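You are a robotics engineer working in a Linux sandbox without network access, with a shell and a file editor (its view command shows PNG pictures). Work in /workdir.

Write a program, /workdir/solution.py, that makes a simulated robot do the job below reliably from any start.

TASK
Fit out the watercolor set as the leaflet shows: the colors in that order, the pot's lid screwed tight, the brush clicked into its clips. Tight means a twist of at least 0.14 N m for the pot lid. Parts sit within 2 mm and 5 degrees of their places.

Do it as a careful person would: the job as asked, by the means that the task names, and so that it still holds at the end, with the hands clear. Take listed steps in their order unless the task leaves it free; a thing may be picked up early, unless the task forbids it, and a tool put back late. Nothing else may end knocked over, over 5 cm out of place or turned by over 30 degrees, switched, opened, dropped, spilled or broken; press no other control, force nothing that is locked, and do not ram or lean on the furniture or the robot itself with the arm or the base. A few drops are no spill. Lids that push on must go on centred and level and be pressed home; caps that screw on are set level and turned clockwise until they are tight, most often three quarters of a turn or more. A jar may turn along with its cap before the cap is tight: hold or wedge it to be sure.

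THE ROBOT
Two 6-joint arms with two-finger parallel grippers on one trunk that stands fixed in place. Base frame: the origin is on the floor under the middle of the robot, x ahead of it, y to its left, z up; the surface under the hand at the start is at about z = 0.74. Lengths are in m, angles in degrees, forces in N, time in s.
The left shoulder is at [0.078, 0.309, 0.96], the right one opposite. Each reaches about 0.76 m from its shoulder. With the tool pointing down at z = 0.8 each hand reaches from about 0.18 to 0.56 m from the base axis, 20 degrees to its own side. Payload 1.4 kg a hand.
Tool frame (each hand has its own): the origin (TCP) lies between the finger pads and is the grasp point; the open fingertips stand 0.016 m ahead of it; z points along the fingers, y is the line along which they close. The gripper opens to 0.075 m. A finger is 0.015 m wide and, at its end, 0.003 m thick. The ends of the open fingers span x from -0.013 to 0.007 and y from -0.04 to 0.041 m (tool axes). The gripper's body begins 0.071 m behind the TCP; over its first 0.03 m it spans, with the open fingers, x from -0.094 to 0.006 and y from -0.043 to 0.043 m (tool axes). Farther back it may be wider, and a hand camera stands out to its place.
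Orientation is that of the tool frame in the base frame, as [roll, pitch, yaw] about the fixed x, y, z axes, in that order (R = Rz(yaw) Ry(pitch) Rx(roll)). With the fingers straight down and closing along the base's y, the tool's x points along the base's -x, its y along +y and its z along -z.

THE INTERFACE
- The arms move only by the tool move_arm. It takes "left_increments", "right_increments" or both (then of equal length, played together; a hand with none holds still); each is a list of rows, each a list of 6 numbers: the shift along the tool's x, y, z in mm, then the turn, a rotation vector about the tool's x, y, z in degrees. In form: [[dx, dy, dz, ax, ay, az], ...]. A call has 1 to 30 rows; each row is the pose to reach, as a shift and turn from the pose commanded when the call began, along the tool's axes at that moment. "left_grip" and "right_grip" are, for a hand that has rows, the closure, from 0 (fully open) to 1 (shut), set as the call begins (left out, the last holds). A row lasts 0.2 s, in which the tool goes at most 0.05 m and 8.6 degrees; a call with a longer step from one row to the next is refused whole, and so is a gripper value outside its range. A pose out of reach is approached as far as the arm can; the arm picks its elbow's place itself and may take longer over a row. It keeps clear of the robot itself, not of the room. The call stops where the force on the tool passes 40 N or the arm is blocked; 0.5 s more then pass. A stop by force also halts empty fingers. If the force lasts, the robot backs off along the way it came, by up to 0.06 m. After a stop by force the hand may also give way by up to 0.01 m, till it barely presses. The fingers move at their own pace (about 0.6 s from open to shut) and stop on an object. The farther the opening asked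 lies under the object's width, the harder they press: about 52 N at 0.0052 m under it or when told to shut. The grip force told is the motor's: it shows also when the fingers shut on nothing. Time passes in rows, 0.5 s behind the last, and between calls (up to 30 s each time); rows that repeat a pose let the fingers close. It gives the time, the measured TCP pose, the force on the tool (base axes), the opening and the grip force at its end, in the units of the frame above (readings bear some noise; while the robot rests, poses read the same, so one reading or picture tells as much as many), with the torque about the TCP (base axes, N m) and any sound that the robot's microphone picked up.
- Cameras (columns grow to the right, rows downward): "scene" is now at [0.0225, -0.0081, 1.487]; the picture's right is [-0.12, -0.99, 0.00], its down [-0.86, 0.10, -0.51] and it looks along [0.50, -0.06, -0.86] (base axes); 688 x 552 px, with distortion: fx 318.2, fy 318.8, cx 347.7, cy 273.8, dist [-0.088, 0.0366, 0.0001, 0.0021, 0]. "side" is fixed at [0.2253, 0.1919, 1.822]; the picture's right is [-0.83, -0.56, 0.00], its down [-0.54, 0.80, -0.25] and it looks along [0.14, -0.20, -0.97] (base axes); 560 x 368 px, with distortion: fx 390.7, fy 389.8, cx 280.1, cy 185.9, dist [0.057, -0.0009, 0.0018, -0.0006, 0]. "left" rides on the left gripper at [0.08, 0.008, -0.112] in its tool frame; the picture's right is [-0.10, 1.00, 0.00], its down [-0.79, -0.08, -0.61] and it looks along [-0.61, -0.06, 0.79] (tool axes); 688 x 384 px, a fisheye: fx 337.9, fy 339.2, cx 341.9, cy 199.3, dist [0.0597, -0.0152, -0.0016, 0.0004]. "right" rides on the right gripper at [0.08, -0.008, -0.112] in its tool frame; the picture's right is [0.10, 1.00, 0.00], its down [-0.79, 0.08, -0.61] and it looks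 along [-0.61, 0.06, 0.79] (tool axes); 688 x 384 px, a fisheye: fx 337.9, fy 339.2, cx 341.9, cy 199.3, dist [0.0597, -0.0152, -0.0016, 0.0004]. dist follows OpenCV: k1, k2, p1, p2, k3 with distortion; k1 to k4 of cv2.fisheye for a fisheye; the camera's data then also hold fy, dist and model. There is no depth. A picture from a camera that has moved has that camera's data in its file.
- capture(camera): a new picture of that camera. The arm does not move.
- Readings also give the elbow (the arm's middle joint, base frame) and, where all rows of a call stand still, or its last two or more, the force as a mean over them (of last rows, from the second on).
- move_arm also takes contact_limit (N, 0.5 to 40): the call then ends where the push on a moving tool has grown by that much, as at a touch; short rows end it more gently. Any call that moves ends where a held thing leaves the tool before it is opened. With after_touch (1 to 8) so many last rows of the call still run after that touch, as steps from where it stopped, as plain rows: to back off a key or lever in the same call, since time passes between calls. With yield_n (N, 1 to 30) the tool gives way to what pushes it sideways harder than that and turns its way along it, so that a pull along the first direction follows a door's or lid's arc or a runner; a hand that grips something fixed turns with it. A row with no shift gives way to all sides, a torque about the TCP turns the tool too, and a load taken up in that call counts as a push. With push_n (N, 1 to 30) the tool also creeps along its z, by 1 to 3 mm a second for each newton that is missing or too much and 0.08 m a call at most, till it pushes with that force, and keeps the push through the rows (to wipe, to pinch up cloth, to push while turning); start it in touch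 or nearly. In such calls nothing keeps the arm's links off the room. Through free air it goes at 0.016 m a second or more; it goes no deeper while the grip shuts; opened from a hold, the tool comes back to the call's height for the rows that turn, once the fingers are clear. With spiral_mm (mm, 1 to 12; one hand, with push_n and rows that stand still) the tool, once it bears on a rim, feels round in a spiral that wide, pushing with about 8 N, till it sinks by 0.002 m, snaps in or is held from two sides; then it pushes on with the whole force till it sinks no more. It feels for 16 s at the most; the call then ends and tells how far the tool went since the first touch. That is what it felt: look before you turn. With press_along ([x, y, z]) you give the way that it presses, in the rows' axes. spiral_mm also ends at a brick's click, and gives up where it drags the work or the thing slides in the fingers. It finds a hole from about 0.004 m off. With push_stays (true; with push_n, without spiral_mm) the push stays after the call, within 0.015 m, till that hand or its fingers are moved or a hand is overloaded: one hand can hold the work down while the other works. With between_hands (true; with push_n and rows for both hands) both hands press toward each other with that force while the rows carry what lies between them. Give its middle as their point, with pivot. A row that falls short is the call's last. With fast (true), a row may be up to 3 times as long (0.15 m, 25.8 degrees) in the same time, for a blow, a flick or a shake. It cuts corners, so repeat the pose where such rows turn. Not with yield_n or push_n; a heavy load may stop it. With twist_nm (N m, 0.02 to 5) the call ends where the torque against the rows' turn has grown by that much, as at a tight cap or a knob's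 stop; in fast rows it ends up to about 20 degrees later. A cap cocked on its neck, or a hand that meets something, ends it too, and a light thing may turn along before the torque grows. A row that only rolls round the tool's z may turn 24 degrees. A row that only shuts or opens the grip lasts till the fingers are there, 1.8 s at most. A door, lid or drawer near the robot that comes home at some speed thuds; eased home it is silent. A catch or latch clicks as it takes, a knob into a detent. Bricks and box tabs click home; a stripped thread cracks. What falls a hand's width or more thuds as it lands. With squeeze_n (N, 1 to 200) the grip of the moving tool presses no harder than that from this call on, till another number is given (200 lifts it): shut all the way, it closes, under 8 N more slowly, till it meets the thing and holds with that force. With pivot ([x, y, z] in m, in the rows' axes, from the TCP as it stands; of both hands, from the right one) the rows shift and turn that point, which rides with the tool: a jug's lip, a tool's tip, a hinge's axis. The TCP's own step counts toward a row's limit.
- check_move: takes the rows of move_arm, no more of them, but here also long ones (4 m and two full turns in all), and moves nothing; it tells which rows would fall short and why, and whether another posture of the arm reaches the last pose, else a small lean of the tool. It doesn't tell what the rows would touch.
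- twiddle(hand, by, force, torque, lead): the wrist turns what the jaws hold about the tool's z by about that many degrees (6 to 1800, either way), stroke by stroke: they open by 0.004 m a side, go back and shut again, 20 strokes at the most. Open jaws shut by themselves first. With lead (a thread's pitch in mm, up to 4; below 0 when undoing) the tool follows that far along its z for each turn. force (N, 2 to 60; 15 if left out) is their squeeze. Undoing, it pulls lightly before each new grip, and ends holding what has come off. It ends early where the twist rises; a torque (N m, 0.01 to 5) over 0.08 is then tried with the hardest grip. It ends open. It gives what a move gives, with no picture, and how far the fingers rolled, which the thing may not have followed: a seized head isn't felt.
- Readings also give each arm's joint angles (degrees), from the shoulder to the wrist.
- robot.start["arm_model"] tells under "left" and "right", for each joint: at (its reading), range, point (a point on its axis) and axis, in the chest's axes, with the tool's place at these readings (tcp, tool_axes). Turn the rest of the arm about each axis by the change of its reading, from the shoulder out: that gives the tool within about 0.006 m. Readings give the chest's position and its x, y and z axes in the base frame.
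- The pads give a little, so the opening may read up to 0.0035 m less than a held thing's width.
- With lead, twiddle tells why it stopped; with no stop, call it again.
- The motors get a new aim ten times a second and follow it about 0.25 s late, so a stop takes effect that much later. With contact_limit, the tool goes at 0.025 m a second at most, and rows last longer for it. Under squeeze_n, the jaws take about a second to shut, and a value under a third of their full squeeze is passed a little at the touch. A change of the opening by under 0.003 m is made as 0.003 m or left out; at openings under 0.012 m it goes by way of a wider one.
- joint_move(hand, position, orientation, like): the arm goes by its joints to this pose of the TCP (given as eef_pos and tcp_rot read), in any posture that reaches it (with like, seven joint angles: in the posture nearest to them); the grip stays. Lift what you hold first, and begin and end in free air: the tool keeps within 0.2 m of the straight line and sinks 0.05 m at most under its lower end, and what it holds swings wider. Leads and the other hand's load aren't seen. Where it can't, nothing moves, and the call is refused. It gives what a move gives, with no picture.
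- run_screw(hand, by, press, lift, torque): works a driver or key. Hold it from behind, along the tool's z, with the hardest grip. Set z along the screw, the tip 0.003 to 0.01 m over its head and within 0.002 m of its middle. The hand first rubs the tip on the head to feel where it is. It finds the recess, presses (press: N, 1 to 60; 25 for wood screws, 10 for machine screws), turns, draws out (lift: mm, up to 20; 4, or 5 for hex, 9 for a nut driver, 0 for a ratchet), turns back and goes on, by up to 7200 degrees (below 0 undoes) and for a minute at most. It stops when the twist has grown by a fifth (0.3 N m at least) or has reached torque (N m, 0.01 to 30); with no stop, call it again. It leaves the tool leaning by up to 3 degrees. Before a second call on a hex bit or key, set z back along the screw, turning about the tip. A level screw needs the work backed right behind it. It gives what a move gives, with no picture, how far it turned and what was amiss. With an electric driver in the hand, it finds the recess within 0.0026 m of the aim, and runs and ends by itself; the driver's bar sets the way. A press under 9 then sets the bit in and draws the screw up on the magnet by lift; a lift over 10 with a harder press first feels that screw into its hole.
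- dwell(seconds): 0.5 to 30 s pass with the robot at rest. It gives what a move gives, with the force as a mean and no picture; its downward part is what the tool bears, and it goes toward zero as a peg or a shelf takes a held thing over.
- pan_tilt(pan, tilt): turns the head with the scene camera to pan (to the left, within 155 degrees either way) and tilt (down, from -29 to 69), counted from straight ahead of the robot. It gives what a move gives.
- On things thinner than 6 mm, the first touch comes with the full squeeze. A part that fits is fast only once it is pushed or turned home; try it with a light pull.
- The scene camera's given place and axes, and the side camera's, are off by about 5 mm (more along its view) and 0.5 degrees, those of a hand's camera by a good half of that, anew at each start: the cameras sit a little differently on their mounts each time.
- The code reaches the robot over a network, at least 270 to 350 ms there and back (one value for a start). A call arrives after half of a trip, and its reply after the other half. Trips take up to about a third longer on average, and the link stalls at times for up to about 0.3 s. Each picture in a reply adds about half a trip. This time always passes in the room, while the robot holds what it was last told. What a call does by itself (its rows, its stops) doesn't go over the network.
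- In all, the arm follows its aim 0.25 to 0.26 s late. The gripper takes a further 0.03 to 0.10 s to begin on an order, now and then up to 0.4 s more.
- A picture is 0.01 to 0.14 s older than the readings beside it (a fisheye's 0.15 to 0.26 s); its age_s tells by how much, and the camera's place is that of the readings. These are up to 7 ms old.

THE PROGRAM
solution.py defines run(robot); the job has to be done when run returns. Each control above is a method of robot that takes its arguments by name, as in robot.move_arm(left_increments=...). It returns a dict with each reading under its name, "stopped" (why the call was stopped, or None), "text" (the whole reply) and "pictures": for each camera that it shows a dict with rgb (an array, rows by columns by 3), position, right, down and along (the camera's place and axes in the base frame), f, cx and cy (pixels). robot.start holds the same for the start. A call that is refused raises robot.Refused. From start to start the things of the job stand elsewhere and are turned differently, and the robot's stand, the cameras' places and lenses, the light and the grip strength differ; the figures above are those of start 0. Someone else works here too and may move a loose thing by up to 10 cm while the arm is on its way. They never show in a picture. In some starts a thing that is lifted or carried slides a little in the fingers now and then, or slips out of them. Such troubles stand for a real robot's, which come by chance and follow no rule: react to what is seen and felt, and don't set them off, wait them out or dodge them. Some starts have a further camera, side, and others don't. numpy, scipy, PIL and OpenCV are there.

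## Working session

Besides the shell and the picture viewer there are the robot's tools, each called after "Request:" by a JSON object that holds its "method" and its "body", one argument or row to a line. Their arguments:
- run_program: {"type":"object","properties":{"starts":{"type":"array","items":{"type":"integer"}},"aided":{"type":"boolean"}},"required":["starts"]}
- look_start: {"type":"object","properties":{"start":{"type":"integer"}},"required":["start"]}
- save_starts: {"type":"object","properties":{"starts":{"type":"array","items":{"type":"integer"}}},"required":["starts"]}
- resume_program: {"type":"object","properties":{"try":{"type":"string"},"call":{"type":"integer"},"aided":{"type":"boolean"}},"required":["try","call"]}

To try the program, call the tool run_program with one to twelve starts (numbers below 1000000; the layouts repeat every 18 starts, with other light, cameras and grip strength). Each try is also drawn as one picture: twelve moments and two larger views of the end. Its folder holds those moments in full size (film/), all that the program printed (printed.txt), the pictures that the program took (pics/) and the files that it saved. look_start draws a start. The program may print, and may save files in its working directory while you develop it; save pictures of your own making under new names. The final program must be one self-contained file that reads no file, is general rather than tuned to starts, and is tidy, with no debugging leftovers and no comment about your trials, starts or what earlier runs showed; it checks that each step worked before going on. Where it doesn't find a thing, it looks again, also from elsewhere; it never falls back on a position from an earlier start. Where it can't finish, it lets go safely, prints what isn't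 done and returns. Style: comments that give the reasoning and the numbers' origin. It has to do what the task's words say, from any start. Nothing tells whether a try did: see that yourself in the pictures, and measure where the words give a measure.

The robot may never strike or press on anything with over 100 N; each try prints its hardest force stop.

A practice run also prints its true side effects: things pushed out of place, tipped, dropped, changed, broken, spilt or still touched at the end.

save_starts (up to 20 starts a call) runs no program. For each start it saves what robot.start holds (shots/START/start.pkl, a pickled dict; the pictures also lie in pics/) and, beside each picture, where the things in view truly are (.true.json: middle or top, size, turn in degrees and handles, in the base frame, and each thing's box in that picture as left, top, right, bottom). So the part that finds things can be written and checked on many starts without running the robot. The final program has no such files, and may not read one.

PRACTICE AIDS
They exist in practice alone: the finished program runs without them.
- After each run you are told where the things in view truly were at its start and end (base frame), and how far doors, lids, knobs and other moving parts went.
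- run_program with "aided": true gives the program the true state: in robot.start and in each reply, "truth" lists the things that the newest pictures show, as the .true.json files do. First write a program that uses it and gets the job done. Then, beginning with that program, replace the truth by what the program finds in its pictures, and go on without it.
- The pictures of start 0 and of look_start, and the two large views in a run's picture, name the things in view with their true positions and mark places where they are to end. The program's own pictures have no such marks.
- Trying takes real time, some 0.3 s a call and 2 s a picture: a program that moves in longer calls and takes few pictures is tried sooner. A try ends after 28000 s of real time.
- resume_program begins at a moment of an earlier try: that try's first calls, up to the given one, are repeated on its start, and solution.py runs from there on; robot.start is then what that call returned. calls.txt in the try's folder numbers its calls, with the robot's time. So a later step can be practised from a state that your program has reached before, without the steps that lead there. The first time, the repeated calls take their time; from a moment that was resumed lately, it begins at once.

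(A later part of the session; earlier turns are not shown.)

```bash
cd /workdir; cat src/pA_fit.py src/pB_job.py
```

```text
# ----------------------------------------------------------------------------
# Fitting the parts in
# ----------------------------------------------------------------------------

def slanted(part, side, tilt, across, height):
    """A part's pose in its seat's frame with the corner on one side lowest, moved toward that side and
    lifted (mm). At full tilt (1) its far edges are 5 mm higher, which is the depth of the hollows."""
    half = part.corners[part.corners[:, 2] < MM, :2].max(0)
    side = unit(np.array(side)) if part.round else np.array(side)
    x, y = side * 2.5 * MM / half * tilt
    return shift(np.r_[side * across, height] * MM) @ about(np.r_[side * half, 0], from_twist(np.array([0, 0, 0, -y, x, 0])))


class Fitter(Hands):
    # The low corner's way into a hollow: toward the hollow's corner, and over its floor (mm).
    SLOPE = ((-6, 13), (-4.5, 7), (-1, 1.5), (3, -0.5), (9, -1))

    def insert(self, move, seat):
        """Sets the held part into a hollow. That leaves under 1 mm a side and has no lead-in, and the arm
        can't be aimed so well. So the part comes corner first, slopes down toward the hollow's corner
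        till the walls stop it, and is levelled there: that catches about 3 mm either way."""
        part, arm = move.part, move.arm
        spin = part.spun_like(np.eye(4), inv(self.block @ seat) @ move.end)
        # Cakes go in toward +x, so that a finger between two of them leans away from the last.
        sides = [(1, 1), (1, -1)] + ([(-1, 1), (-1, -1)] if move.grasp.loose > move.grasp.width + 3 * MM else [])
        choices = [(side, tilt) for tilt in (1, 0.7, 0.45, 0.2) for side in sides]
        terrain = self.terrain()
        costs = np.max([effort(arm, np.array([self.block @ seat @ slanted(part, side, tilt, *key) @ spin @ inv(move.held)
                                              for side, tilt in choices]), move.grasp.width, terrain, 8 * MM)
                        for key in ((-4.5, 7), (3, 0))], 0)
        side, tilt = choices[np.argmin(np.minimum(costs, 99) + [12 * (1 - tilt) + 0.7 * (side[0] < 0) for side, tilt in choices])]
        note("insert", side, tilt, costs[:2 * len(sides)])
        for _ in range(3):
            picture = self.carry(move, self.block @ seat @ slanted(part, side, tilt, -6, 20) @ spin)
            S = self.block_under(move, picture) @ seat
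            show("hover", picture, (BLOCK, S @ inv(seat), self.screens()))

            def hand(*key):
                return S @ slanted(part, side, *key) @ spin @ inv(move.held)

            arm.glide(*[hand(tilt, *key) for key in self.SLOPE], step=2.5 * MM)
            off = S[:3, :3].T @ (apply(arm.hand @ move.held, part.middle) - apply(hand(tilt, 0, 0) @ move.held, part.middle))
            note("corner", off * (*side, 1) / MM, arm.reply[arm.name + "_force"])
            show("corner", arm.look())
            if off[2] < 3.5 * MM and np.abs(off[:2]).max() < 4 * MM:
                arm.glide(hand(0, 6, -2), hand(0, 2, -3), step=2 * MM)
                note("level", to_twist(inv(S @ spin) @ arm.hand @ move.held) / sigmas(1, 1), arm.reply[arm.name + "_force"])
                return self.let_go(move)
            arm.glide(raised(arm.hand, 0.018), step=4 * MM)
        raise Trouble("the %s doesn't go in" % part.name)

    def cap(self, move, seat):
        """Sets the lid level on the pot's neck. When centred it sinks 5.5 mm lower than on the rim."""
        part, arm = move.part, move.arm
        spin = part.spun_like(np.eye(4), inv(self.block @ seat) @ move.end)
        for _ in range(4):
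            S = self.block_under(move, self.carry(move, self.block @ raised(seat, 0.026) @ spin)) @ seat
            hand = S @ spin @ inv(move.held)
            arm.settle(raised(hand, 10 * MM), UP, MM, 2 * MM)
            arm.glide(raised(hand, -3 * MM), step=2 * MM)
            note("capped", (arm.hand - hand)[:3, 3] / MM)
            if (arm.hand - hand)[2, 3] < 2.5 * MM:
                return self.let_go(move)
            arm.glide(raised(hand, 0.018), step=4 * MM)
        raise Trouble("the lid doesn't go on the pot")

    def clip(self, move, seat):
        """Lays the brush in its clips and presses it home. Nothing there sets it lengthwise, so it is laid
        in anew till the picture shows it within 0.7 mm of its place."""
        part, arm = move.part, move.arm
        spin = part.spun_like(np.eye(4), inv(self.block @ seat) @ move.end)
        S = self.block_under(move, self.carry(move, self.block @ raised(seat, 0.025) @ spin)) @ seat
        for attempt in range(10):
            hand = S @ spin @ inv(move.held)
            arm.settle(raised(hand, 8 * MM), UP, MM, 2 * MM)
            arm.glide(raised(hand, -MM), step=2 * MM)
            picture, _ = self.in_hand(move)
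            S = self.block_under(move, picture) @ seat
            fit = part.fit(arm.hand @ move.held, [picture], loosely(S @ spin, (1.5, 1.5, 10), (1.5, 1.5, 30)), wobble=STEADY)
            off = apply(inv(S) @ fit.T, part.middle) - part.middle
            note("in clips %.2f" % fit.merit, off / MM, (arm.hand - hand)[:3, 3] / MM)
            show("clips", picture, (BRUSH, fit.T), (BLOCK, S @ inv(seat), self.screens()))
            truth(self, part, seat)
            if np.linalg.norm(off[:2]) < 2.5 * MM and abs(off[2]) < (0.7 + 0.07 * attempt) * MM:
                break
            arm.glide(raised(arm.hand, 0.015), step=4 * MM)
        else:
            raise Trouble("the brush doesn't lie in its clips")
        hand = arm.hand
        for force in range(10, 36, 5):
            reply = arm.press([hand], force)
            note("press", force, reply[arm.name + "_force"], reply.get("heard"), (arm.hand - hand)[:3, 3] / MM)
            if any(sound in str(reply.get("heard")) for sound in ("snap", "click")):
                self.clicked = True
                break
        arm.press([hand], 0)
        self.let_go(move)

    def judge(self, part, seat, pictures):
        """Notes where a part on the block is, from pictures whose cameras are set by the block in them."""
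        S, screens = self.block @ seat, self.screens(part) + [(self.block, BLOCK.solids[0])]
        loose = sigmas((0.8, 0.8, 0.4), (0.3, 0.3, 1.5)) if part.shape is not BRUSH else sigmas((0.5, 0.5, 2), (0.5, 0.5, 30))
        options = dict(screens=screens, wobble=sigmas(0.3, 0.05))
        seated = part.fit(S, pictures, (S, np.diag(loose ** -2.0)), radii=(3, 2, 2), **options)
        free = part.refine(np.array([S, part.T]), pictures, **options)
        T = part.spun_like(free.T, S)
        rise = (apply(T, part.corners) - apply(S, part.corners))[:, 2].max()
        note("JUDGE", part.name, "seated %.2f/%.2f free %.2f/%.2f rise %.1f" % (seated.merit, seated.support, free.merit, free.support, rise / MM),
             to_twist(inv(S) @ T) / sigmas(1, 1), to_twist(inv(S) @ seated.T) / sigmas(1, 1))
        for k, picture in enumerate(pictures):
            show("judge%d" % k, picture, (part.shape, free.T, screens), (part.shape, S, screens))
        truth(self, part, seat)
        away = np.linalg.norm(apply(T, part.middle) - apply(S, part.middle))
        if seated.merit > 0.42 and (rise < 2.6 * MM and away < 3 * MM or seated.support > 0.95 * free.support):
            part.T, part.seat, part.last_seen = seated.T, inv(self.block) @ seated.T, S[:3, 3]
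        elif free.merit > 0.42:
            part.lies(T, self.terrain(part))
        else:
            part.T = part.seat = None

    def set_by_block(self, picture):
        seen = self.sight(picture, self.screens())
        picture.T = self.block @ inv(seen) @ picture.T
        return picture

    def check(self, part, seat, arm):
        """Looks from two sides whether the part that the arm has just left sits in its seat."""
        pictures = []
        for _ in range(2):
            terrain = self.terrain()
            self.travel(arm, self.beside(arm, arm.hand, part, arm.opening, terrain), terrain)
            pictures.append(self.set_by_block(arm.look()))
        self.judge(part, seat, pictures)

    # -- the lid

    def run_down(self, lid, force):
        """Turns the lid clockwise, stroke by stroke, by the 525 degrees of its thread and some to spare.
        It is pressed down meanwhile, for from 8 N on the pot stays put while the thread runs free."""
        terrain = self.terrain(lid)
        costs = efforts(self.arms, lid, TURNING_GRASPS, lid.T[None], terrain, False)[:, :, 0]
        sweeps = (150, 120, 100, 80, 60, 40, 30)
        costs = np.array([np.max([np.roll(costs, -k, 2) for k in range(sweep // 10 + 1)], 0) + 300 / sweep for sweep in sweeps])
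        if np.isinf(costs.min()):
            raise Trouble("no hand can turn the lid")
        s, a, g, k = np.unravel_index(costs.argmin(), costs.shape)
        sweep, arm, grasp, seat = sweeps[s], self.arms[a], TURNING_GRASPS[g], lid.seat
        arc = rz(10 * k + np.arange(sweep, -1, -5)) @ grasp.hand
        note("run down", arm.name, sweep, "lean %.0f" % angle_between(grasp.hand[:3, 2], -UP), costs.min())
        self.travel(arm, raised(lid.T @ arc[0], 0.034), self.terrain(), opening=grasp.wide)
        S = self.sight(arm.look(), self.screens()) @ seat
        for turned in range(0, 580, sweep):
            sunk = min(turned / 360 * PITCH, seat[2, 3] / MM - BLOCK_FLOOR - LID_DOWN)
            poses = raised(S, -sunk * MM) @ arc
            if turned:
                arm.swing(arm.joints_for(raised(poses[::-1], 0.018)))
            arm.settle(poses[0], UP, 3 * MM, 2.5 * MM)
            arm.grip(0.0, squeeze_n=40)
            holding = abs(arm.opening - grasp.width + MM) < 3.5 * MM
            if holding:
                arm.press(poses[:1], force)
                reply = arm.press(poses, force)
                note("stroke", turned, arm.opening, reply[arm.name + "_force"], reply[arm.name + "_ft_torque"], to_twist(inv(poses[-1]) @ arm.hand) / sigmas(1, 1), reply.get("heard"))
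                arm.press(poses[-1:], 0)
            arm.grip(grasp.wide)
            arm.glide(raised(arm.hand, 0.018))
            if not holding:
                raise Trouble("the fingers don't get hold of the lid")
        lid.T = self.block @ seat
        lid.T[2, 3] = TABLE + (BLOCK_FLOOR + LID_DOWN) * MM
        self.check(lid, inv(self.block) @ lid.T, arm)

    def meeting(self, move, other):
        """A pose of the held pot in mid-air, about level and with its foot toward the other arm, that
        leaves both arms the most room."""
        x, y, z, yaw, rise, spin = grid(np.arange(0.28, 0.5, 0.05), np.arange(-0.12, 0.13, 0.06), (0.91, 0.95),
                                        np.arange(50, 131, 10) * move.arm.side, (-10, 0, 10, 20), np.arange(0, 360, 20)).T
        poses = shifts(np.c_[x, y, z]) @ rz(yaw) @ ry(90 - rise) @ rz(spin)
        room = move.arm.kin.room(move.arm.joints_for(poses @ inv(move.held)))
        for back in (0, 0.11):
            q = other.joints_for(poses @ shift(0, 0, -back))
            room = np.minimum(room, other.kin.room(q * (1, 1, 1, 1, 1, 0)))
        terrain = self.unexplored()
        rolled = np.vstack([apply(rz(roll), np.vstack(hand_points(0.075, other.side))[::3]) for roll in range(0, 360, 45)])
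        for i in np.argsort(-np.minimum(room, 25) + 50 * z + 30 * np.abs(y))[:3000]:
            hands = ((poses[i] @ inv(move.held), np.vstack(hand_points(0.045, move.arm.side))), (poses[i], rolled),
                     (poses[i] @ shift(0, 0, -0.11), rolled))
            if room[i] > 6 and all(terrain.clearance(T, points, 0.02) > 0 and clear_of_robot(T, points) > 0.02 for T, points in hands):
                note("meeting", x[i], y[i], z[i], yaw[i], rise[i], spin[i], room[i])
                return poses[i]
        raise Trouble("the hands can't meet")

    def tighten(self, move):
        """The pot turns in its recess long before the lid is tight. So one hand holds the lid in mid-air,
        and the other takes the pot by its foot, along its axis, and turns it with the wrist's roll alone."""
        jar, arm = move.part, next(arm for arm in self.arms if arm is not move.arm)
        self.carry(move, self.meeting(move, arm))
        T = move.arm.hand @ move.held
        terrain = self.terrain().add(move.arm.hand, [Solid(np.vstack(hand_points(0.075, move.arm.side)) * 1.1)])
        terrain.add(T, [drum((40, -20), (40, 50))])

        def foot(T, back):
            """The hand on the pot's axis with a bite of 22 mm, rolled to the beginning of a stroke."""
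            hand = T @ shift(0, 0, 6 * MM - back)
            return hand @ turn(2, -rad(70) - arm.joints_for(hand)[5] * arm.kin.sign[5])

        arm.swing(route(arm, foot(T, 0.11), terrain), opening=0.075)
        try:
            for back in (0.065, 0.04):
                arm.glide(foot(T, back))
                picture = arm.look()
                fit = jar.refine(shifts(grid(*[(-0.01, 0, 0.01)] * 3)) @ T, [picture], wobble=STEADY)
                fit = jar.fit(jar.spun_like(fit.T, T), [picture], loosely(T, 5, 2), wobble=STEADY)
                note("foot %.2f" % fit.merit, fit.support, to_twist(inv(T) @ fit.T) / sigmas(1, 1))
                show("foot", picture, (JAR, fit.T))
                T = fit.T if fit.support > 0.4 else T
            for _ in range(5):
                arm.glide(foot(T, 0))
                arm.grip(0.0, squeeze_n=200)
                note("foot closed", arm.opening, move.arm.opening)
                if abs(arm.opening - 0.037) > 4 * MM:
                    raise Trouble("the fingers don't get hold of the pot")
                if self.twist(arm):
                    self.tight = True
                    return
                arm.grip(0.06)
        finally:
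            arm.grip(0.075)
            arm.glide(arm.hand @ shift(0, 0, -0.11))
            arm.swing(route(arm, self.rest_pose(arm), terrain))
            arm.restart(arm.q)
        raise Trouble("the lid doesn't get tight")

    TWIST = 0.3

    def twist(self, arm):
        """Rolls the wrist clockwise in small steps. Tells whether the twist has grown enough."""
        for _ in range(25):
            aim = arm.aim + rad([0, 0, 0, 0, 0, 6]) * arm.kin.sign
            reply = arm.send([aim, aim])
            torque = -np.array(reply[arm.name + "_ft_torque"]) @ arm.hand[:3, 2]
            note("twist %.1f lag %.2f torque %.3f" % (np.degrees(arm.q[5]), np.degrees(arm.aim - arm.q)[5], torque), reply.get("heard"), reply[arm.name + "_force"], arm.opening)
            if torque > self.TWIST:
                return True
        return False
# ----------------------------------------------------------------------------
# The job
# ----------------------------------------------------------------------------

class Job(Fitter):
    def __init__(self, robot):
        super().__init__(robot)
        self.racks = [make_rack(), make_rack()]
        self.rows = [[make_cake(*colour) for colour in row.items()] for row in (WARM, COOL)]
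        self.pot, self.lid, self.jar, self.dish, self.brush = make_pot(), make_lid(), make_jar(), make_dish(), make_brush()
        self.parts = [*self.racks, *self.rows[0], *self.rows[1], self.pot, self.lid, self.dish, self.brush]
        for cake in self.rows[0] + self.rows[1]:
            cake.rivals = [other for other in self.rows[0] + self.rows[1] if other is not cake]
        self.tight = self.clicked = False

    def plan(self, part, goal):
        """The next transfer toward the goal: straight there if that is easy, else by way of a free spot."""
        terrain, stops, move = self.terrain(part), NO_STOPS, None
        if np.isinf(efforts(self.arms, part, part.grasps, part.T[None], terrain, False).min()):
            return None
        for ways, count, easy in ((part.resting, 0, 5), (part.lying[0][0], 60, np.inf), (part.resting, 150, np.inf)):
            stops = np.concatenate([stops, free_places(part, ways, terrain, self.top, count)]) if count else stops
            move = first_transfer(self.arms, part, part.grasps, stops, goal, terrain)
            if move is not None and move.cost < easy:
                break
        return move

    def attempt(self, step, done, count):
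        """Repeats a step till it is done, making ready anew after any trouble."""
        for _ in range(count):
            if done():
                break
            try:
                self.recover()
                step()
            except Trouble as trouble:
                note("TROUBLE", trouble)
        return done()

    def install(self, part, seat, fit_in):
        """Gets a part into its seat (block's frame)."""
        def step():
            if part.T is None:
                self.find(part)
            move = self.plan(part, self.block @ seat)
            if move is None:
                return self.drag(part)
            note("PLAN", part.name, move.arm.name, "w %.0f lean %.0f %.0f cost %.1f" % (move.grasp.width / MM, angle_between((move.start @ move.grasp.hand)[:3, 2], -UP),
                 angle_between((move.end @ move.grasp.hand)[:3, 2], -UP), move.cost), "last" if move.last else move.end[:3, 3] / MM)
            self.take(move)
            if move.last:
                fit_in(move, seat)
                self.check(part, seat, move.arm)
            else:
                self.lay(move)

        mark(self, part.name)
        return self.attempt(step, lambda: part.seat is not None, 12)

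    def close_pot(self, seat):
        """Puts the lid on the pot in its seat and screws it tight."""
        pot, lid, jar = self.pot, self.lid, self.jar
        for force in (12, 16, 20):
            if jar in self.parts or not (self.install(pot, seat, self.insert)
                                         and self.install(lid, raised(pot.seat, LID_SET * MM), self.cap)):
                break
            mark(self, "run_down")
            self.attempt(lambda: self.run_down(lid, force), lambda: lid.seat is None or lid.seat[2, 3] < (BLOCK_FLOOR + LID_DOWN + 2) * MM, 2)
            if lid.seat is not None and lid.seat[2, 3] < (BLOCK_FLOOR + LID_DOWN + 2) * MM:
                self.parts = [jar if part is pot else part for part in self.parts if part is not lid]
                jar.T, jar.seat = pot.T, pot.seat

        def step():
            if self.install(jar, seat, self.insert):
                mark(self, "tighten")
                move = first_transfer(self.arms, jar, JAR_TOP_GRASPS, NO_STOPS, jar.T, self.terrain(jar))
                if move is None:
                    raise Trouble("no hand can lift the pot by its lid")
                self.take(move)
                self.tighten(move)
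                self.insert(move, seat)
                self.check(jar, seat, move.arm)

        if jar in self.parts:
            self.attempt(step, lambda: self.tight, 4)
            self.install(jar, seat, self.insert)

    def fit_out(self):
        """The leaflet's steps: racks, warm cakes, cool cakes, pot, lid, dish, brush."""
        def hollow(centre):
            return shift(np.r_[centre, BLOCK_FLOOR] * MM)

        # Either rack fits either pocket.
        for rack, centre in zip(self.racks, POCKETS):
            self.install(rack, hollow(centre), self.insert)
        for rack, row in zip(self.racks, self.rows):
            for cake, x in zip(row, CELLS):
                if rack.seat is not None:
                    self.install(cake, rack.seat @ shift(x * MM, 0, RACK_FLOOR * MM), self.insert)
        self.close_pot(hollow(POT_RECESS))
        self.install(self.dish, hollow(DISH_RECESS), self.insert)
        self.install(self.brush, shift(np.array(BRUSH_PLACE) * MM) @ ry(-90), self.clip)


def run(robot):
    job = Job(robot)
    job.explore()
    job.fit_out()
    job.recover()
    job.park()
```

```bash
cd /workdir; cat src/p8_bench.py src/p9_hands.py
```

```text
# ----------------------------------------------------------------------------
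# The bench: what is known about the scene, and looking at it
# ----------------------------------------------------------------------------

class Bench:
    def __init__(self, robot):
        self.robot = robot
        self.arms = [Arm(robot, name) for name in SIDE]
        self.busy = None            # the arm that is out over the table
        self.load = None            # the Transfer whose part it holds
        self.block = None
        self.block_lost = False
        self.fixed = Terrain()
        self.top = None             # the cells of the table's top
        self.parts = []
        self.chance = np.random.default_rng(0)      # so that a second look differs from the first

    def terrain(self, without=None):
        terrain = Terrain(self.fixed.heights).add(self.block, BLOCK.solids)
        for part in self.parts:
            if part is not without and part.T is not None:
                terrain.add(part.T, [CAKE_CORE] if part.seat is not None and part.shape is CAKE else part.shape.solids)
        return terrain

    def unexplored(self):
        """The terrain where the loose things may be anywhere."""
        return Terrain(np.maximum(self.fixed.heights, TABLE + TALLEST))

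    def screens(self, without=None):
        """The solids of the parts, which hide edges from the camera."""
        return [(part.T, solid) for part in self.parts if part.T is not None and part is not without
                and np.linalg.norm(part.centre - self.block[:3, 3]) < 0.15 for solid in part.shape.solids]

    # -- getting about

    @staticmethod
    def rest_pose(arm):
        return hand_pose((0.22, 0.5 * arm.side, 0.97), 50 * arm.side)

    def travel(self, arm, goal, terrain, **options):
        """Brings an arm and its load to a pose, once the other arm is out of its way."""
        if self.busy is not arm:
            self.park()
        self.busy = arm
        load = None if self.load is None else apply(self.load.held, footprint(self.load.part))
        arm.swing(route(arm, goal, terrain, load), **options)

    def reaches(self, arm, viewpoint, terrain):
        """Goes to one of several viewpoints, if there is a way to it."""
        try:
            self.travel(arm, viewpoint, terrain, opening=0.075)
        except Trouble:
            if arm.astray:
                raise
            return False
        return True

    def park(self):
        arm = self.busy
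        if arm is not None:
            self.travel(arm, self.rest_pose(arm), self.unexplored() if self.top is None else self.terrain())
            arm.restart(arm.q)
            self.busy = None

    @staticmethod
    def airy(arm, poses, terrain, opening=0.075, margin=15 * MM):
        """Those of the poses that the arm can take with room to spare, and their joint angles."""
        poses = poses[arm.kin.room(arm.joints_for(poses)) > margin / (3 * MM)]
        points = np.vstack(hand_points(opening, arm.side))
        poses = poses[(terrain.clearance(poses, points, 1.6 * margin) > margin) & (clear_of_robot(poses, points) > 0.02)]
        return poses, arm.joints_for(poses)

    # -- looking

    def viewpoints(self, arm, target, terrain):
        """Poses from which the target shows clear of the fingers, and their joint angles."""
        yaw, pitch, distance = grid(np.arange(-180, 180, 15), (-15, 0, 10, 20, 30, 40), (0.21, 0.25, 0.29, 0.33)).T
        poses = hand_pose((0, 0, 0), yaw, pitch)
        cameras = poses @ arm.lens
        sight = cameras[:, :3, :3] @ unit(np.array([0, -0.25, 1]))
        poses[:, :3, 3] = target - distance[:, None] * sight - cameras[:, :3, 3]
        return self.airy(arm, poses, terrain)

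    def beside(self, arm, hand, part, opening, terrain):
        """A pose near the hand's and turned like it, from which the part shows at about 28 degrees to
        how it does from there. The two views tell its depth, and the arm's errors are alike in both."""
        steps = np.arange(-0.1, 0.101, 0.02)
        poses, _ = self.airy(arm, shifts(grid(steps, steps, (0.005, 0.025, 0.05))) @ hand, terrain, opening, 9 * MM)
        if not len(poses):
            return raised(hand, 0.01)
        view, corners = arm.view(opening), apply(part.T, part.corners)
        worth = np.array([view.worth(corners, T @ arm.lens).mean() for T in poses])
        parallax = angle_between((poses @ arm.lens)[:, :3, 3] - part.centre, (hand @ arm.lens)[:3, 3] - part.centre)
        return poses[np.argmax(worth * np.minimum(parallax, 28) - 30 * np.linalg.norm((poses - hand)[:, :3, 3], axis=1))]

    def survey(self, arm, spots, count, earlier=()):
        """Pictures that together best show what the earlier ones leave unseen of the spots."""
        terrain, view = self.unexplored(), arm.view(0.075)
        x, y, z, yaw, pitch = grid(np.arange(0.22, 0.7, 0.045), np.arange(-0.15, 0.5, 0.05) * arm.side, (0.86, 0.92),
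                                   np.arange(-150, 151, 30), (-20, 0, 20, 35)).T
        poses = shifts(np.c_[x, y, z]) @ hand_pose((0, 0, 0), yaw, pitch)
        poses, q = self.airy(arm, poses[self.chance.random(len(poses)) < 0.5], terrain)
        worth = np.array([view.worth(spots, T @ arm.lens) for T in poses])
        seen, chosen, pictures = sum(picture.worth(spots) for picture in earlier), [], []
        for _ in range(count):
            chosen.append(np.exp(-seen - worth).sum(1).argmin())
            seen = seen + worth[chosen[-1]]
            worth[np.linalg.norm(poses[:, :3, 3] - poses[chosen[-1], :3, 3], axis=1) < 0.05] = 0
        while chosen:
            nearest = min(chosen, key=lambda i: np.abs(q[i] - arm.q).max())
            chosen.remove(nearest)
            if self.reaches(arm, poses[nearest], terrain):
                pictures.append(arm.look())
                show("survey", pictures[-1])
        return pictures

    def table_spots(self):
        spots = grid(np.arange(0.17, 0.76, 0.03), np.arange(-0.51, 0.52, 0.03), [TABLE])
        off = self.fixed if self.top is None else Terrain(np.where(self.top, TABLE, 1))
        return spots[off.under(spots, 0) < TABLE + 0.01]

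    def survey_side(self, arm, earlier):
        spots = self.table_spots()
        return self.survey(arm, spots[spots[:, 1] * arm.side > -0.04], 7, earlier)

    def sight(self, picture, screens):
        """The block's pose as a hand's picture shows it. The arms' errors come to some 3 mm and a degree,
        so a block that shows three times as far off has been moved."""
        fits = []
        for radii in ((10, 7, 5, 3, 2, 2), (4, 3, 2, 2), None):
            fits.append(block_in_view(picture, self.block, 4, screens) if radii is None else
                        Fit(BLOCK, self.block, [picture], loosely(self.block, 4, 0.6), radii, screens, STEADY))
            if fits[-1].support > 0.72:
                break
        fit = max(fits, key=lambda f: f.support)
        off = to_twist(inv(self.block) @ fit.T) / sigmas(1, 1)
        note("sight %.2f/%d" % (fit.support, fit.seen), off)
        if fit.support < 0.5 or np.linalg.norm(off[:3]) > 10 or np.linalg.norm(off[3:]) > 3.5:
            show("noblock", picture, (BLOCK, fit.T, screens))
            self.block_lost = True
            raise Trouble("the block doesn't show where it was")
        return fit.T

    # -- finding

    def find_block(self):
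        """Looks for the block with the head's camera. Returns the picture that shows it."""
        self.park()
        for pan, tilt in ((0, 58), (-15, 50), (15, 50), (0, 66)):
            self.robot.pan_tilt(pan=pan, tilt=tilt)
            scene = Picture(self.robot.capture(camera="scene")["pictures"]["scene"])
            fit = block_in_scene(scene)
            if fit is not None:
                break
        else:
            raise Trouble("the block is nowhere to be seen")
        T = shift(fit.T[0, 3], fit.T[1, 3], TABLE) @ rz(heading(fit.T[:3, 0]))
        note("block %.2f" % fit.support, T[:3, 3] / MM, heading(T[:3, 0]))
        show("scene", scene, (BLOCK, T))
        # The arms are calibrated against the first estimate, so that stands unless the block was moved.
        if self.block is None or np.abs(apply(T - self.block, BLOCK.solids[0].corners)).max() > 3.5 * MM:
            self.block = T
            for part in self.parts:
                if part.seat is not None:
                    part.T = T @ part.seat
        self.block_lost = False
        return scene

    def calibrate(self, arm):
        """Looks at the block from postures as unlike as can be, to learn where the hand truly is.
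        Returns the pictures, or none if they don't agree."""
        terrain = self.unexplored()
        tried, sightings, pictures, arm.errors = [], [], [], Arm.USUAL
        for _ in range(8):
            poses, q = self.viewpoints(arm, self.block[:3, 3], terrain)
            if tried:
                i = np.linalg.norm((q[:, None] - tried) * (2, 2, 2, 2, 2, 1), axis=-1).min(1).argmax()
            else:
                i = np.abs(q - np.median(q, 0)).sum(1).argmin()
            tried.append(q[i])
            if not self.reaches(arm, poses[i], terrain):
                continue
            first, picture = arm.picture is None, arm.look()
            if first:
                arm.lens = lens_from_fingers(arm.lens, [(picture, arm.opening)])
            fit = block_in_view(picture, self.block, 4 if sightings else 8)
            if fit.support > 0.55 and fit.seen > 100:
                seen = inv(picture.T) @ fit.T
                sightings.append((arm.q, arm.way, self.block @ inv(seen), adjoint(seen) @ fit.spread @ adjoint(seen).T))
                left_over = arm.calibrate(sightings)
                picture.T = sightings[-1][2]
                pictures.append(picture)
        note("calibrated", arm.name, len(sightings), left_over if sightings else "")
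        return pictures if len(sightings) >= 5 and np.sort(left_over)[-2] < 2.5 else []

    def explore(self):
        """Calibrates each arm and looks over its side of the table. Then finds the boards and the parts."""
        for arm in self.arms:
            arm.restart(arm.joints_for(self.rest_pose(arm)))
        self.fixed = furnishings(self.find_block())
        pictures = []
        for arm in self.arms:
            for _ in range(4):
                block, own = self.block, self.calibrate(arm)
                own += self.survey_side(arm, pictures + own) if own else []
                self.find_block()
                if own and self.block is block:
                    break
            else:
                raise Trouble("the %s hand's camera doesn't show the block" % arm.name)
            arm.green[:] = table_green(own)
            pictures += own
        self.map_table(pictures)
        keep("pictures", pictures, self)
        locate(self.parts, pictures, self.terrain(), self.top)

    def map_table(self, pictures):
        """Notes the table's free top, the boards on it and the shirts' edges, which the head's picture missed."""
        plan = plan_view(pictures, TABLE + 8 * MM)
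        _, patches = cv2.connectedComponents(opened((plan[..., 0] > 0.2) & (plan[..., 1] > 0.65), 6 * MM))
        shirts = np.isin(patches, patches[self.fixed.heights > TABLE + 0.01]) & (patches > 0)
        self.fixed = Terrain(np.maximum(self.fixed.heights, Terrain(TABLE + np.float32(0.03) * shirts).grown_by(4 * MM)))
        self.top = table_top(plan) & (self.fixed.grown_by(12 * MM) < TABLE + 0.01)
        off_block = Terrain().add(self.block, BLOCK.solids).grown_by(8 * MM) < TABLE + MM
        for T, solids in boards_in(plan, self.top & off_block):
            self.fixed.add(T, solids)

    def find(self, part):
        """Looks for a lost part: round where it was last, then all over the table."""
        if part.last_seen is not None:
            spots = self.table_spots()
            spots = spots[np.linalg.norm((spots - part.last_seen)[:, :2], axis=1) < 0.13]
            arm = min(self.arms, key=lambda arm: np.linalg.norm(part.last_seen - arm.kin.foot) - 0.1 * (arm is self.busy))
            locate(self.parts, self.survey(arm, spots, 4), self.terrain(), self.top)
        if part.T is None:
            pictures = []
            for arm in sorted(self.arms, key=lambda arm: arm is not self.busy):
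                pictures += self.survey_side(arm, pictures)
            for other in self.parts:
                other.T = None if other.seat is None else other.T
            locate(self.parts, pictures, self.terrain(), self.top)
        if part.T is None:
            part.last_seen = None
            raise Trouble("the %s is nowhere to be seen" % part.name)
# ----------------------------------------------------------------------------
# Handling the parts
# ----------------------------------------------------------------------------

class Hands(Bench):
    def inspect(self, part, arm, hand, opening):
        """Brings the hand to a pose over the part, and returns the part's pose as it shows from there and
        from beside. If it isn't about where it was thought to be, the caller's plan is void."""
        terrain, pictures = self.terrain(), []
        for view in (self.beside(arm, hand, part, opening, terrain), hand):
            self.travel(arm, view, terrain, opening=opening)
            pictures.append(arm.look())
        ground, screens = self.terrain(part), self.screens(part) + [(self.block, BLOCK.solids[0])]
        fit = part.refine(part.T[None], pictures, screens=screens)
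        if fit.merit < 0.55:
            fit = max(fit, part.search(part.centre, pictures, ground, screens=screens), key=lambda f: f.merit)
        fit = part.levelled(fit, pictures, ground, screens=screens)
        T = part.squared(part.spun_like(fit.T, part.T))
        moved = to_twist(shift(-part.middle) @ inv(part.T) @ T @ shift(part.middle))
        note("inspect", part.name, "merit %.2f %.2f" % (fit.merit, fit.last_merit), moved / sigmas(1, 1),
             "foot %.1f" % (apply(T, part.corners)[:, 2].min() / MM))
        show("aside", pictures[0], (part.shape, fit.T, screens))
        show("over", pictures[1], (part.shape, fit.T, screens))
        if min(fit.merit, fit.last_merit) < 0.42:
            part.missed_at.append(part.centre)
            part.T = part.seat = None
            raise Trouble("the %s isn't where it was" % part.name)
        part.lies(T, ground)
        if np.linalg.norm(moved[:3]) > 10 * MM or np.linalg.norm(moved[3:]) > rad(12):
            raise Trouble("the %s lies otherwise than was thought" % part.name)
        return T

    def in_hand(self, move):
        """Looks how the part sits in the fingers. Returns the picture and whether the part shows in it."""
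        part, arm = move.part, move.arm
        picture = arm.look()
        fit = part.between_pads(arm.hand, move.held, picture)
        note("in hand %.2f %.2f" % (fit.merit, fit.support), to_twist(inv(arm.hand) @ fit.T @ inv(move.held)) / sigmas(1, 1))
        show("held", picture, (part.shape, fit.T))
        shown = min(fit.merit, fit.support) > 0.34 and abs(arm.opening - move.grasp.width + MM) < 3.5 * MM
        if shown:
            move.held = part.spun_like(inv(arm.hand) @ fit.T, move.held)
        return picture, shown

    def take(self, move):
        """Picks a part up, and grips it anew if the fingers have come too deep or not deep enough."""
        part, arm, grasp = move.part, move.arm, move.grasp
        spin, way = inv(part.T) @ move.start, approach(move.start @ grasp.hand)
        over = shift(way * (grasp.bite + 0.022))
        hand = self.inspect(part, arm, over @ move.start @ grasp.hand, grasp.wide) @ spin @ grasp.hand
        for _ in range(3):
            arm.settle(hand, way, min(2.5 * MM, (grasp.wide - grasp.width) / 3), 1.5 * MM)
            arm.grip(0.0, squeeze_n=part.squeeze)
            note("closed %.1f of %.0f" % (arm.opening / MM, grasp.width / MM), to_twist(inv(hand) @ arm.hand) / sigmas(1, 1))
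            if abs(arm.opening - grasp.width + MM) > 3.5 * MM:
                break
            # The pads square the part up and centre it; only its place between them is as the hand came to it.
            move.held = from_twist(to_twist(inv(arm.hand) @ hand) * (1, 0, 1, 0, 1, 0)) @ inv(grasp.hand)
            if not self.in_hand(move)[1]:
                break
            hand = arm.hand @ move.held @ grasp.hand
            miss = apply(arm.hand, (0, 0, 0.012)) - apply(hand, (0, 0, 0.012))
            note("bite off %.1f" % (-miss @ way / MM), miss / MM)
            if -max(2.5 * MM, grasp.bite / 4) < miss @ way < max(3.5 * MM, grasp.bite / 4) and np.linalg.norm(miss) < 7 * MM:
                self.load, part.T = move, None
                arm.glide(shift(way * 0.015) @ arm.hand, step=4 * MM)
                return
            arm.grip(grasp.wide)
        arm.grip(grasp.wide)
        arm.glide(over @ arm.hand)
        raise Trouble("the fingers don't get hold of the %s" % part.name)

    def carry(self, move, T):
        """Brings the held part to a pose. Returns a picture from there."""
        self.travel(move.arm, T @ inv(move.held), self.terrain())
        picture, shown = self.in_hand(move)
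        if not shown:
            raise Trouble("the %s doesn't sit in the fingers" % move.part.name)
        return picture

    def block_under(self, move, picture):
        """The block's pose in a picture with the held part before it."""
        T = move.arm.hand @ move.held
        return self.sight(picture, self.screens() + [(T, solid) for solid in move.part.shape.solids])

    def let_go(self, move):
        arm = move.arm
        move.part.lies(arm.hand @ move.held, self.terrain())
        arm.grip(move.grasp.loose)
        self.load = None
        arm.glide(shift(approach(arm.hand) * (move.grasp.bite + 0.022)) @ arm.hand, step=4 * MM)

    def lay(self, move):
        """Sets the held part down on the table, 4 mm deeper than that is thought to be."""
        self.carry(move, raised(move.end, 0.02))
        move.arm.glide(raised(move.end, -4 * MM) @ inv(move.held), step=3 * MM)
        self.let_go(move)

    def put_aside(self, move):
        """Sets the held part down on the nearest free spot that suits the grasp."""
        part, terrain = move.part, self.terrain()
        places = free_places(part, part.resting, terrain, self.top, 400)
        costs = efforts([move.arm], part, [move.grasp], places, terrain, True)[0, 0]
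        costs += 5 * np.linalg.norm((places - move.arm.hand)[:, None, :3, 3], axis=-1)
        costs += 5 * (np.abs(places[:, None, 2, 2] - part.resting[0, 2, 2]) > 0.5)
        if not np.isfinite(costs).any():
            raise Trouble("there is no room for the %s" % part.name)
        i, k = np.unravel_index(costs.argmin(), costs.shape)
        move.end = places[i] @ part.symmetries[k]
        self.travel(move.arm, raised(move.end, 0.02) @ inv(move.held), terrain)
        self.in_hand(move)
        move.arm.glide(raised(move.end, -4 * MM) @ inv(move.held), step=3 * MM)
        self.let_go(move)

    def drag(self, part):
        """Draws a part that no grasp reaches nearer, with the shut fingertips pressed on its top."""
        terrain = self.terrain(part)
        ways = [(pulling(arm, part, terrain, self.top), arm) for arm in self.arms]
        ways = [(*way, arm) for way, arm in ways if way is not None]
        if not ways:
            raise Trouble("the %s is out of reach" % part.name)
        _, hand, pull, arm = min(ways, key=lambda way: way[0])
        planned = part.centre
        T = self.inspect(part, arm, raised(hand, 0.025), 0.0)
        hand = shift(apply(T, part.middle) - planned) @ hand
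        note("drag", arm.name, pull / MM, np.degrees(arm.joints_for(hand)))
        arm.settle(raised(hand, 4 * MM), UP, 3 * MM, 3 * MM)
        arm.press([shift(share * pull) @ hand for share in (0, 0.02, 0.04)], 4)
        note("pressed", (arm.hand - hand)[:3, 3] / MM, arm.reply[arm.name + "_force"])
        arm.press([shift(share * pull) @ hand for share in np.linspace(0.05, 1, 8)], 4)
        note("pulled", (arm.hand - hand)[:3, 3] / MM, arm.reply[arm.name + "_force"])
        show("pulled", arm.look())
        arm.glide(raised(arm.hand, 0.03))
        part.lies(shift(pull) @ T, terrain)

    def recover(self):
        """Makes ready for a new attempt: the hands empty and clear, their aims and the block's place known."""
        arm, move = self.busy, self.load
        if move is not None and arm.opening < move.grasp.width - 5 * MM:
            move.part.last_seen, self.load = arm.hand[:3, 3], None
        if arm is not None and arm.astray:
            if self.load is None and arm.opening > 5 * MM:
                arm.send([arm.aim], arm.opening + 8 * MM)
            arm.glide(raised(arm.hand, 0.035))
            arm.restart(arm.q)
        if self.block_lost:
            self.find_block()
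        if self.load is not None:
            self.put_aside(move)
```

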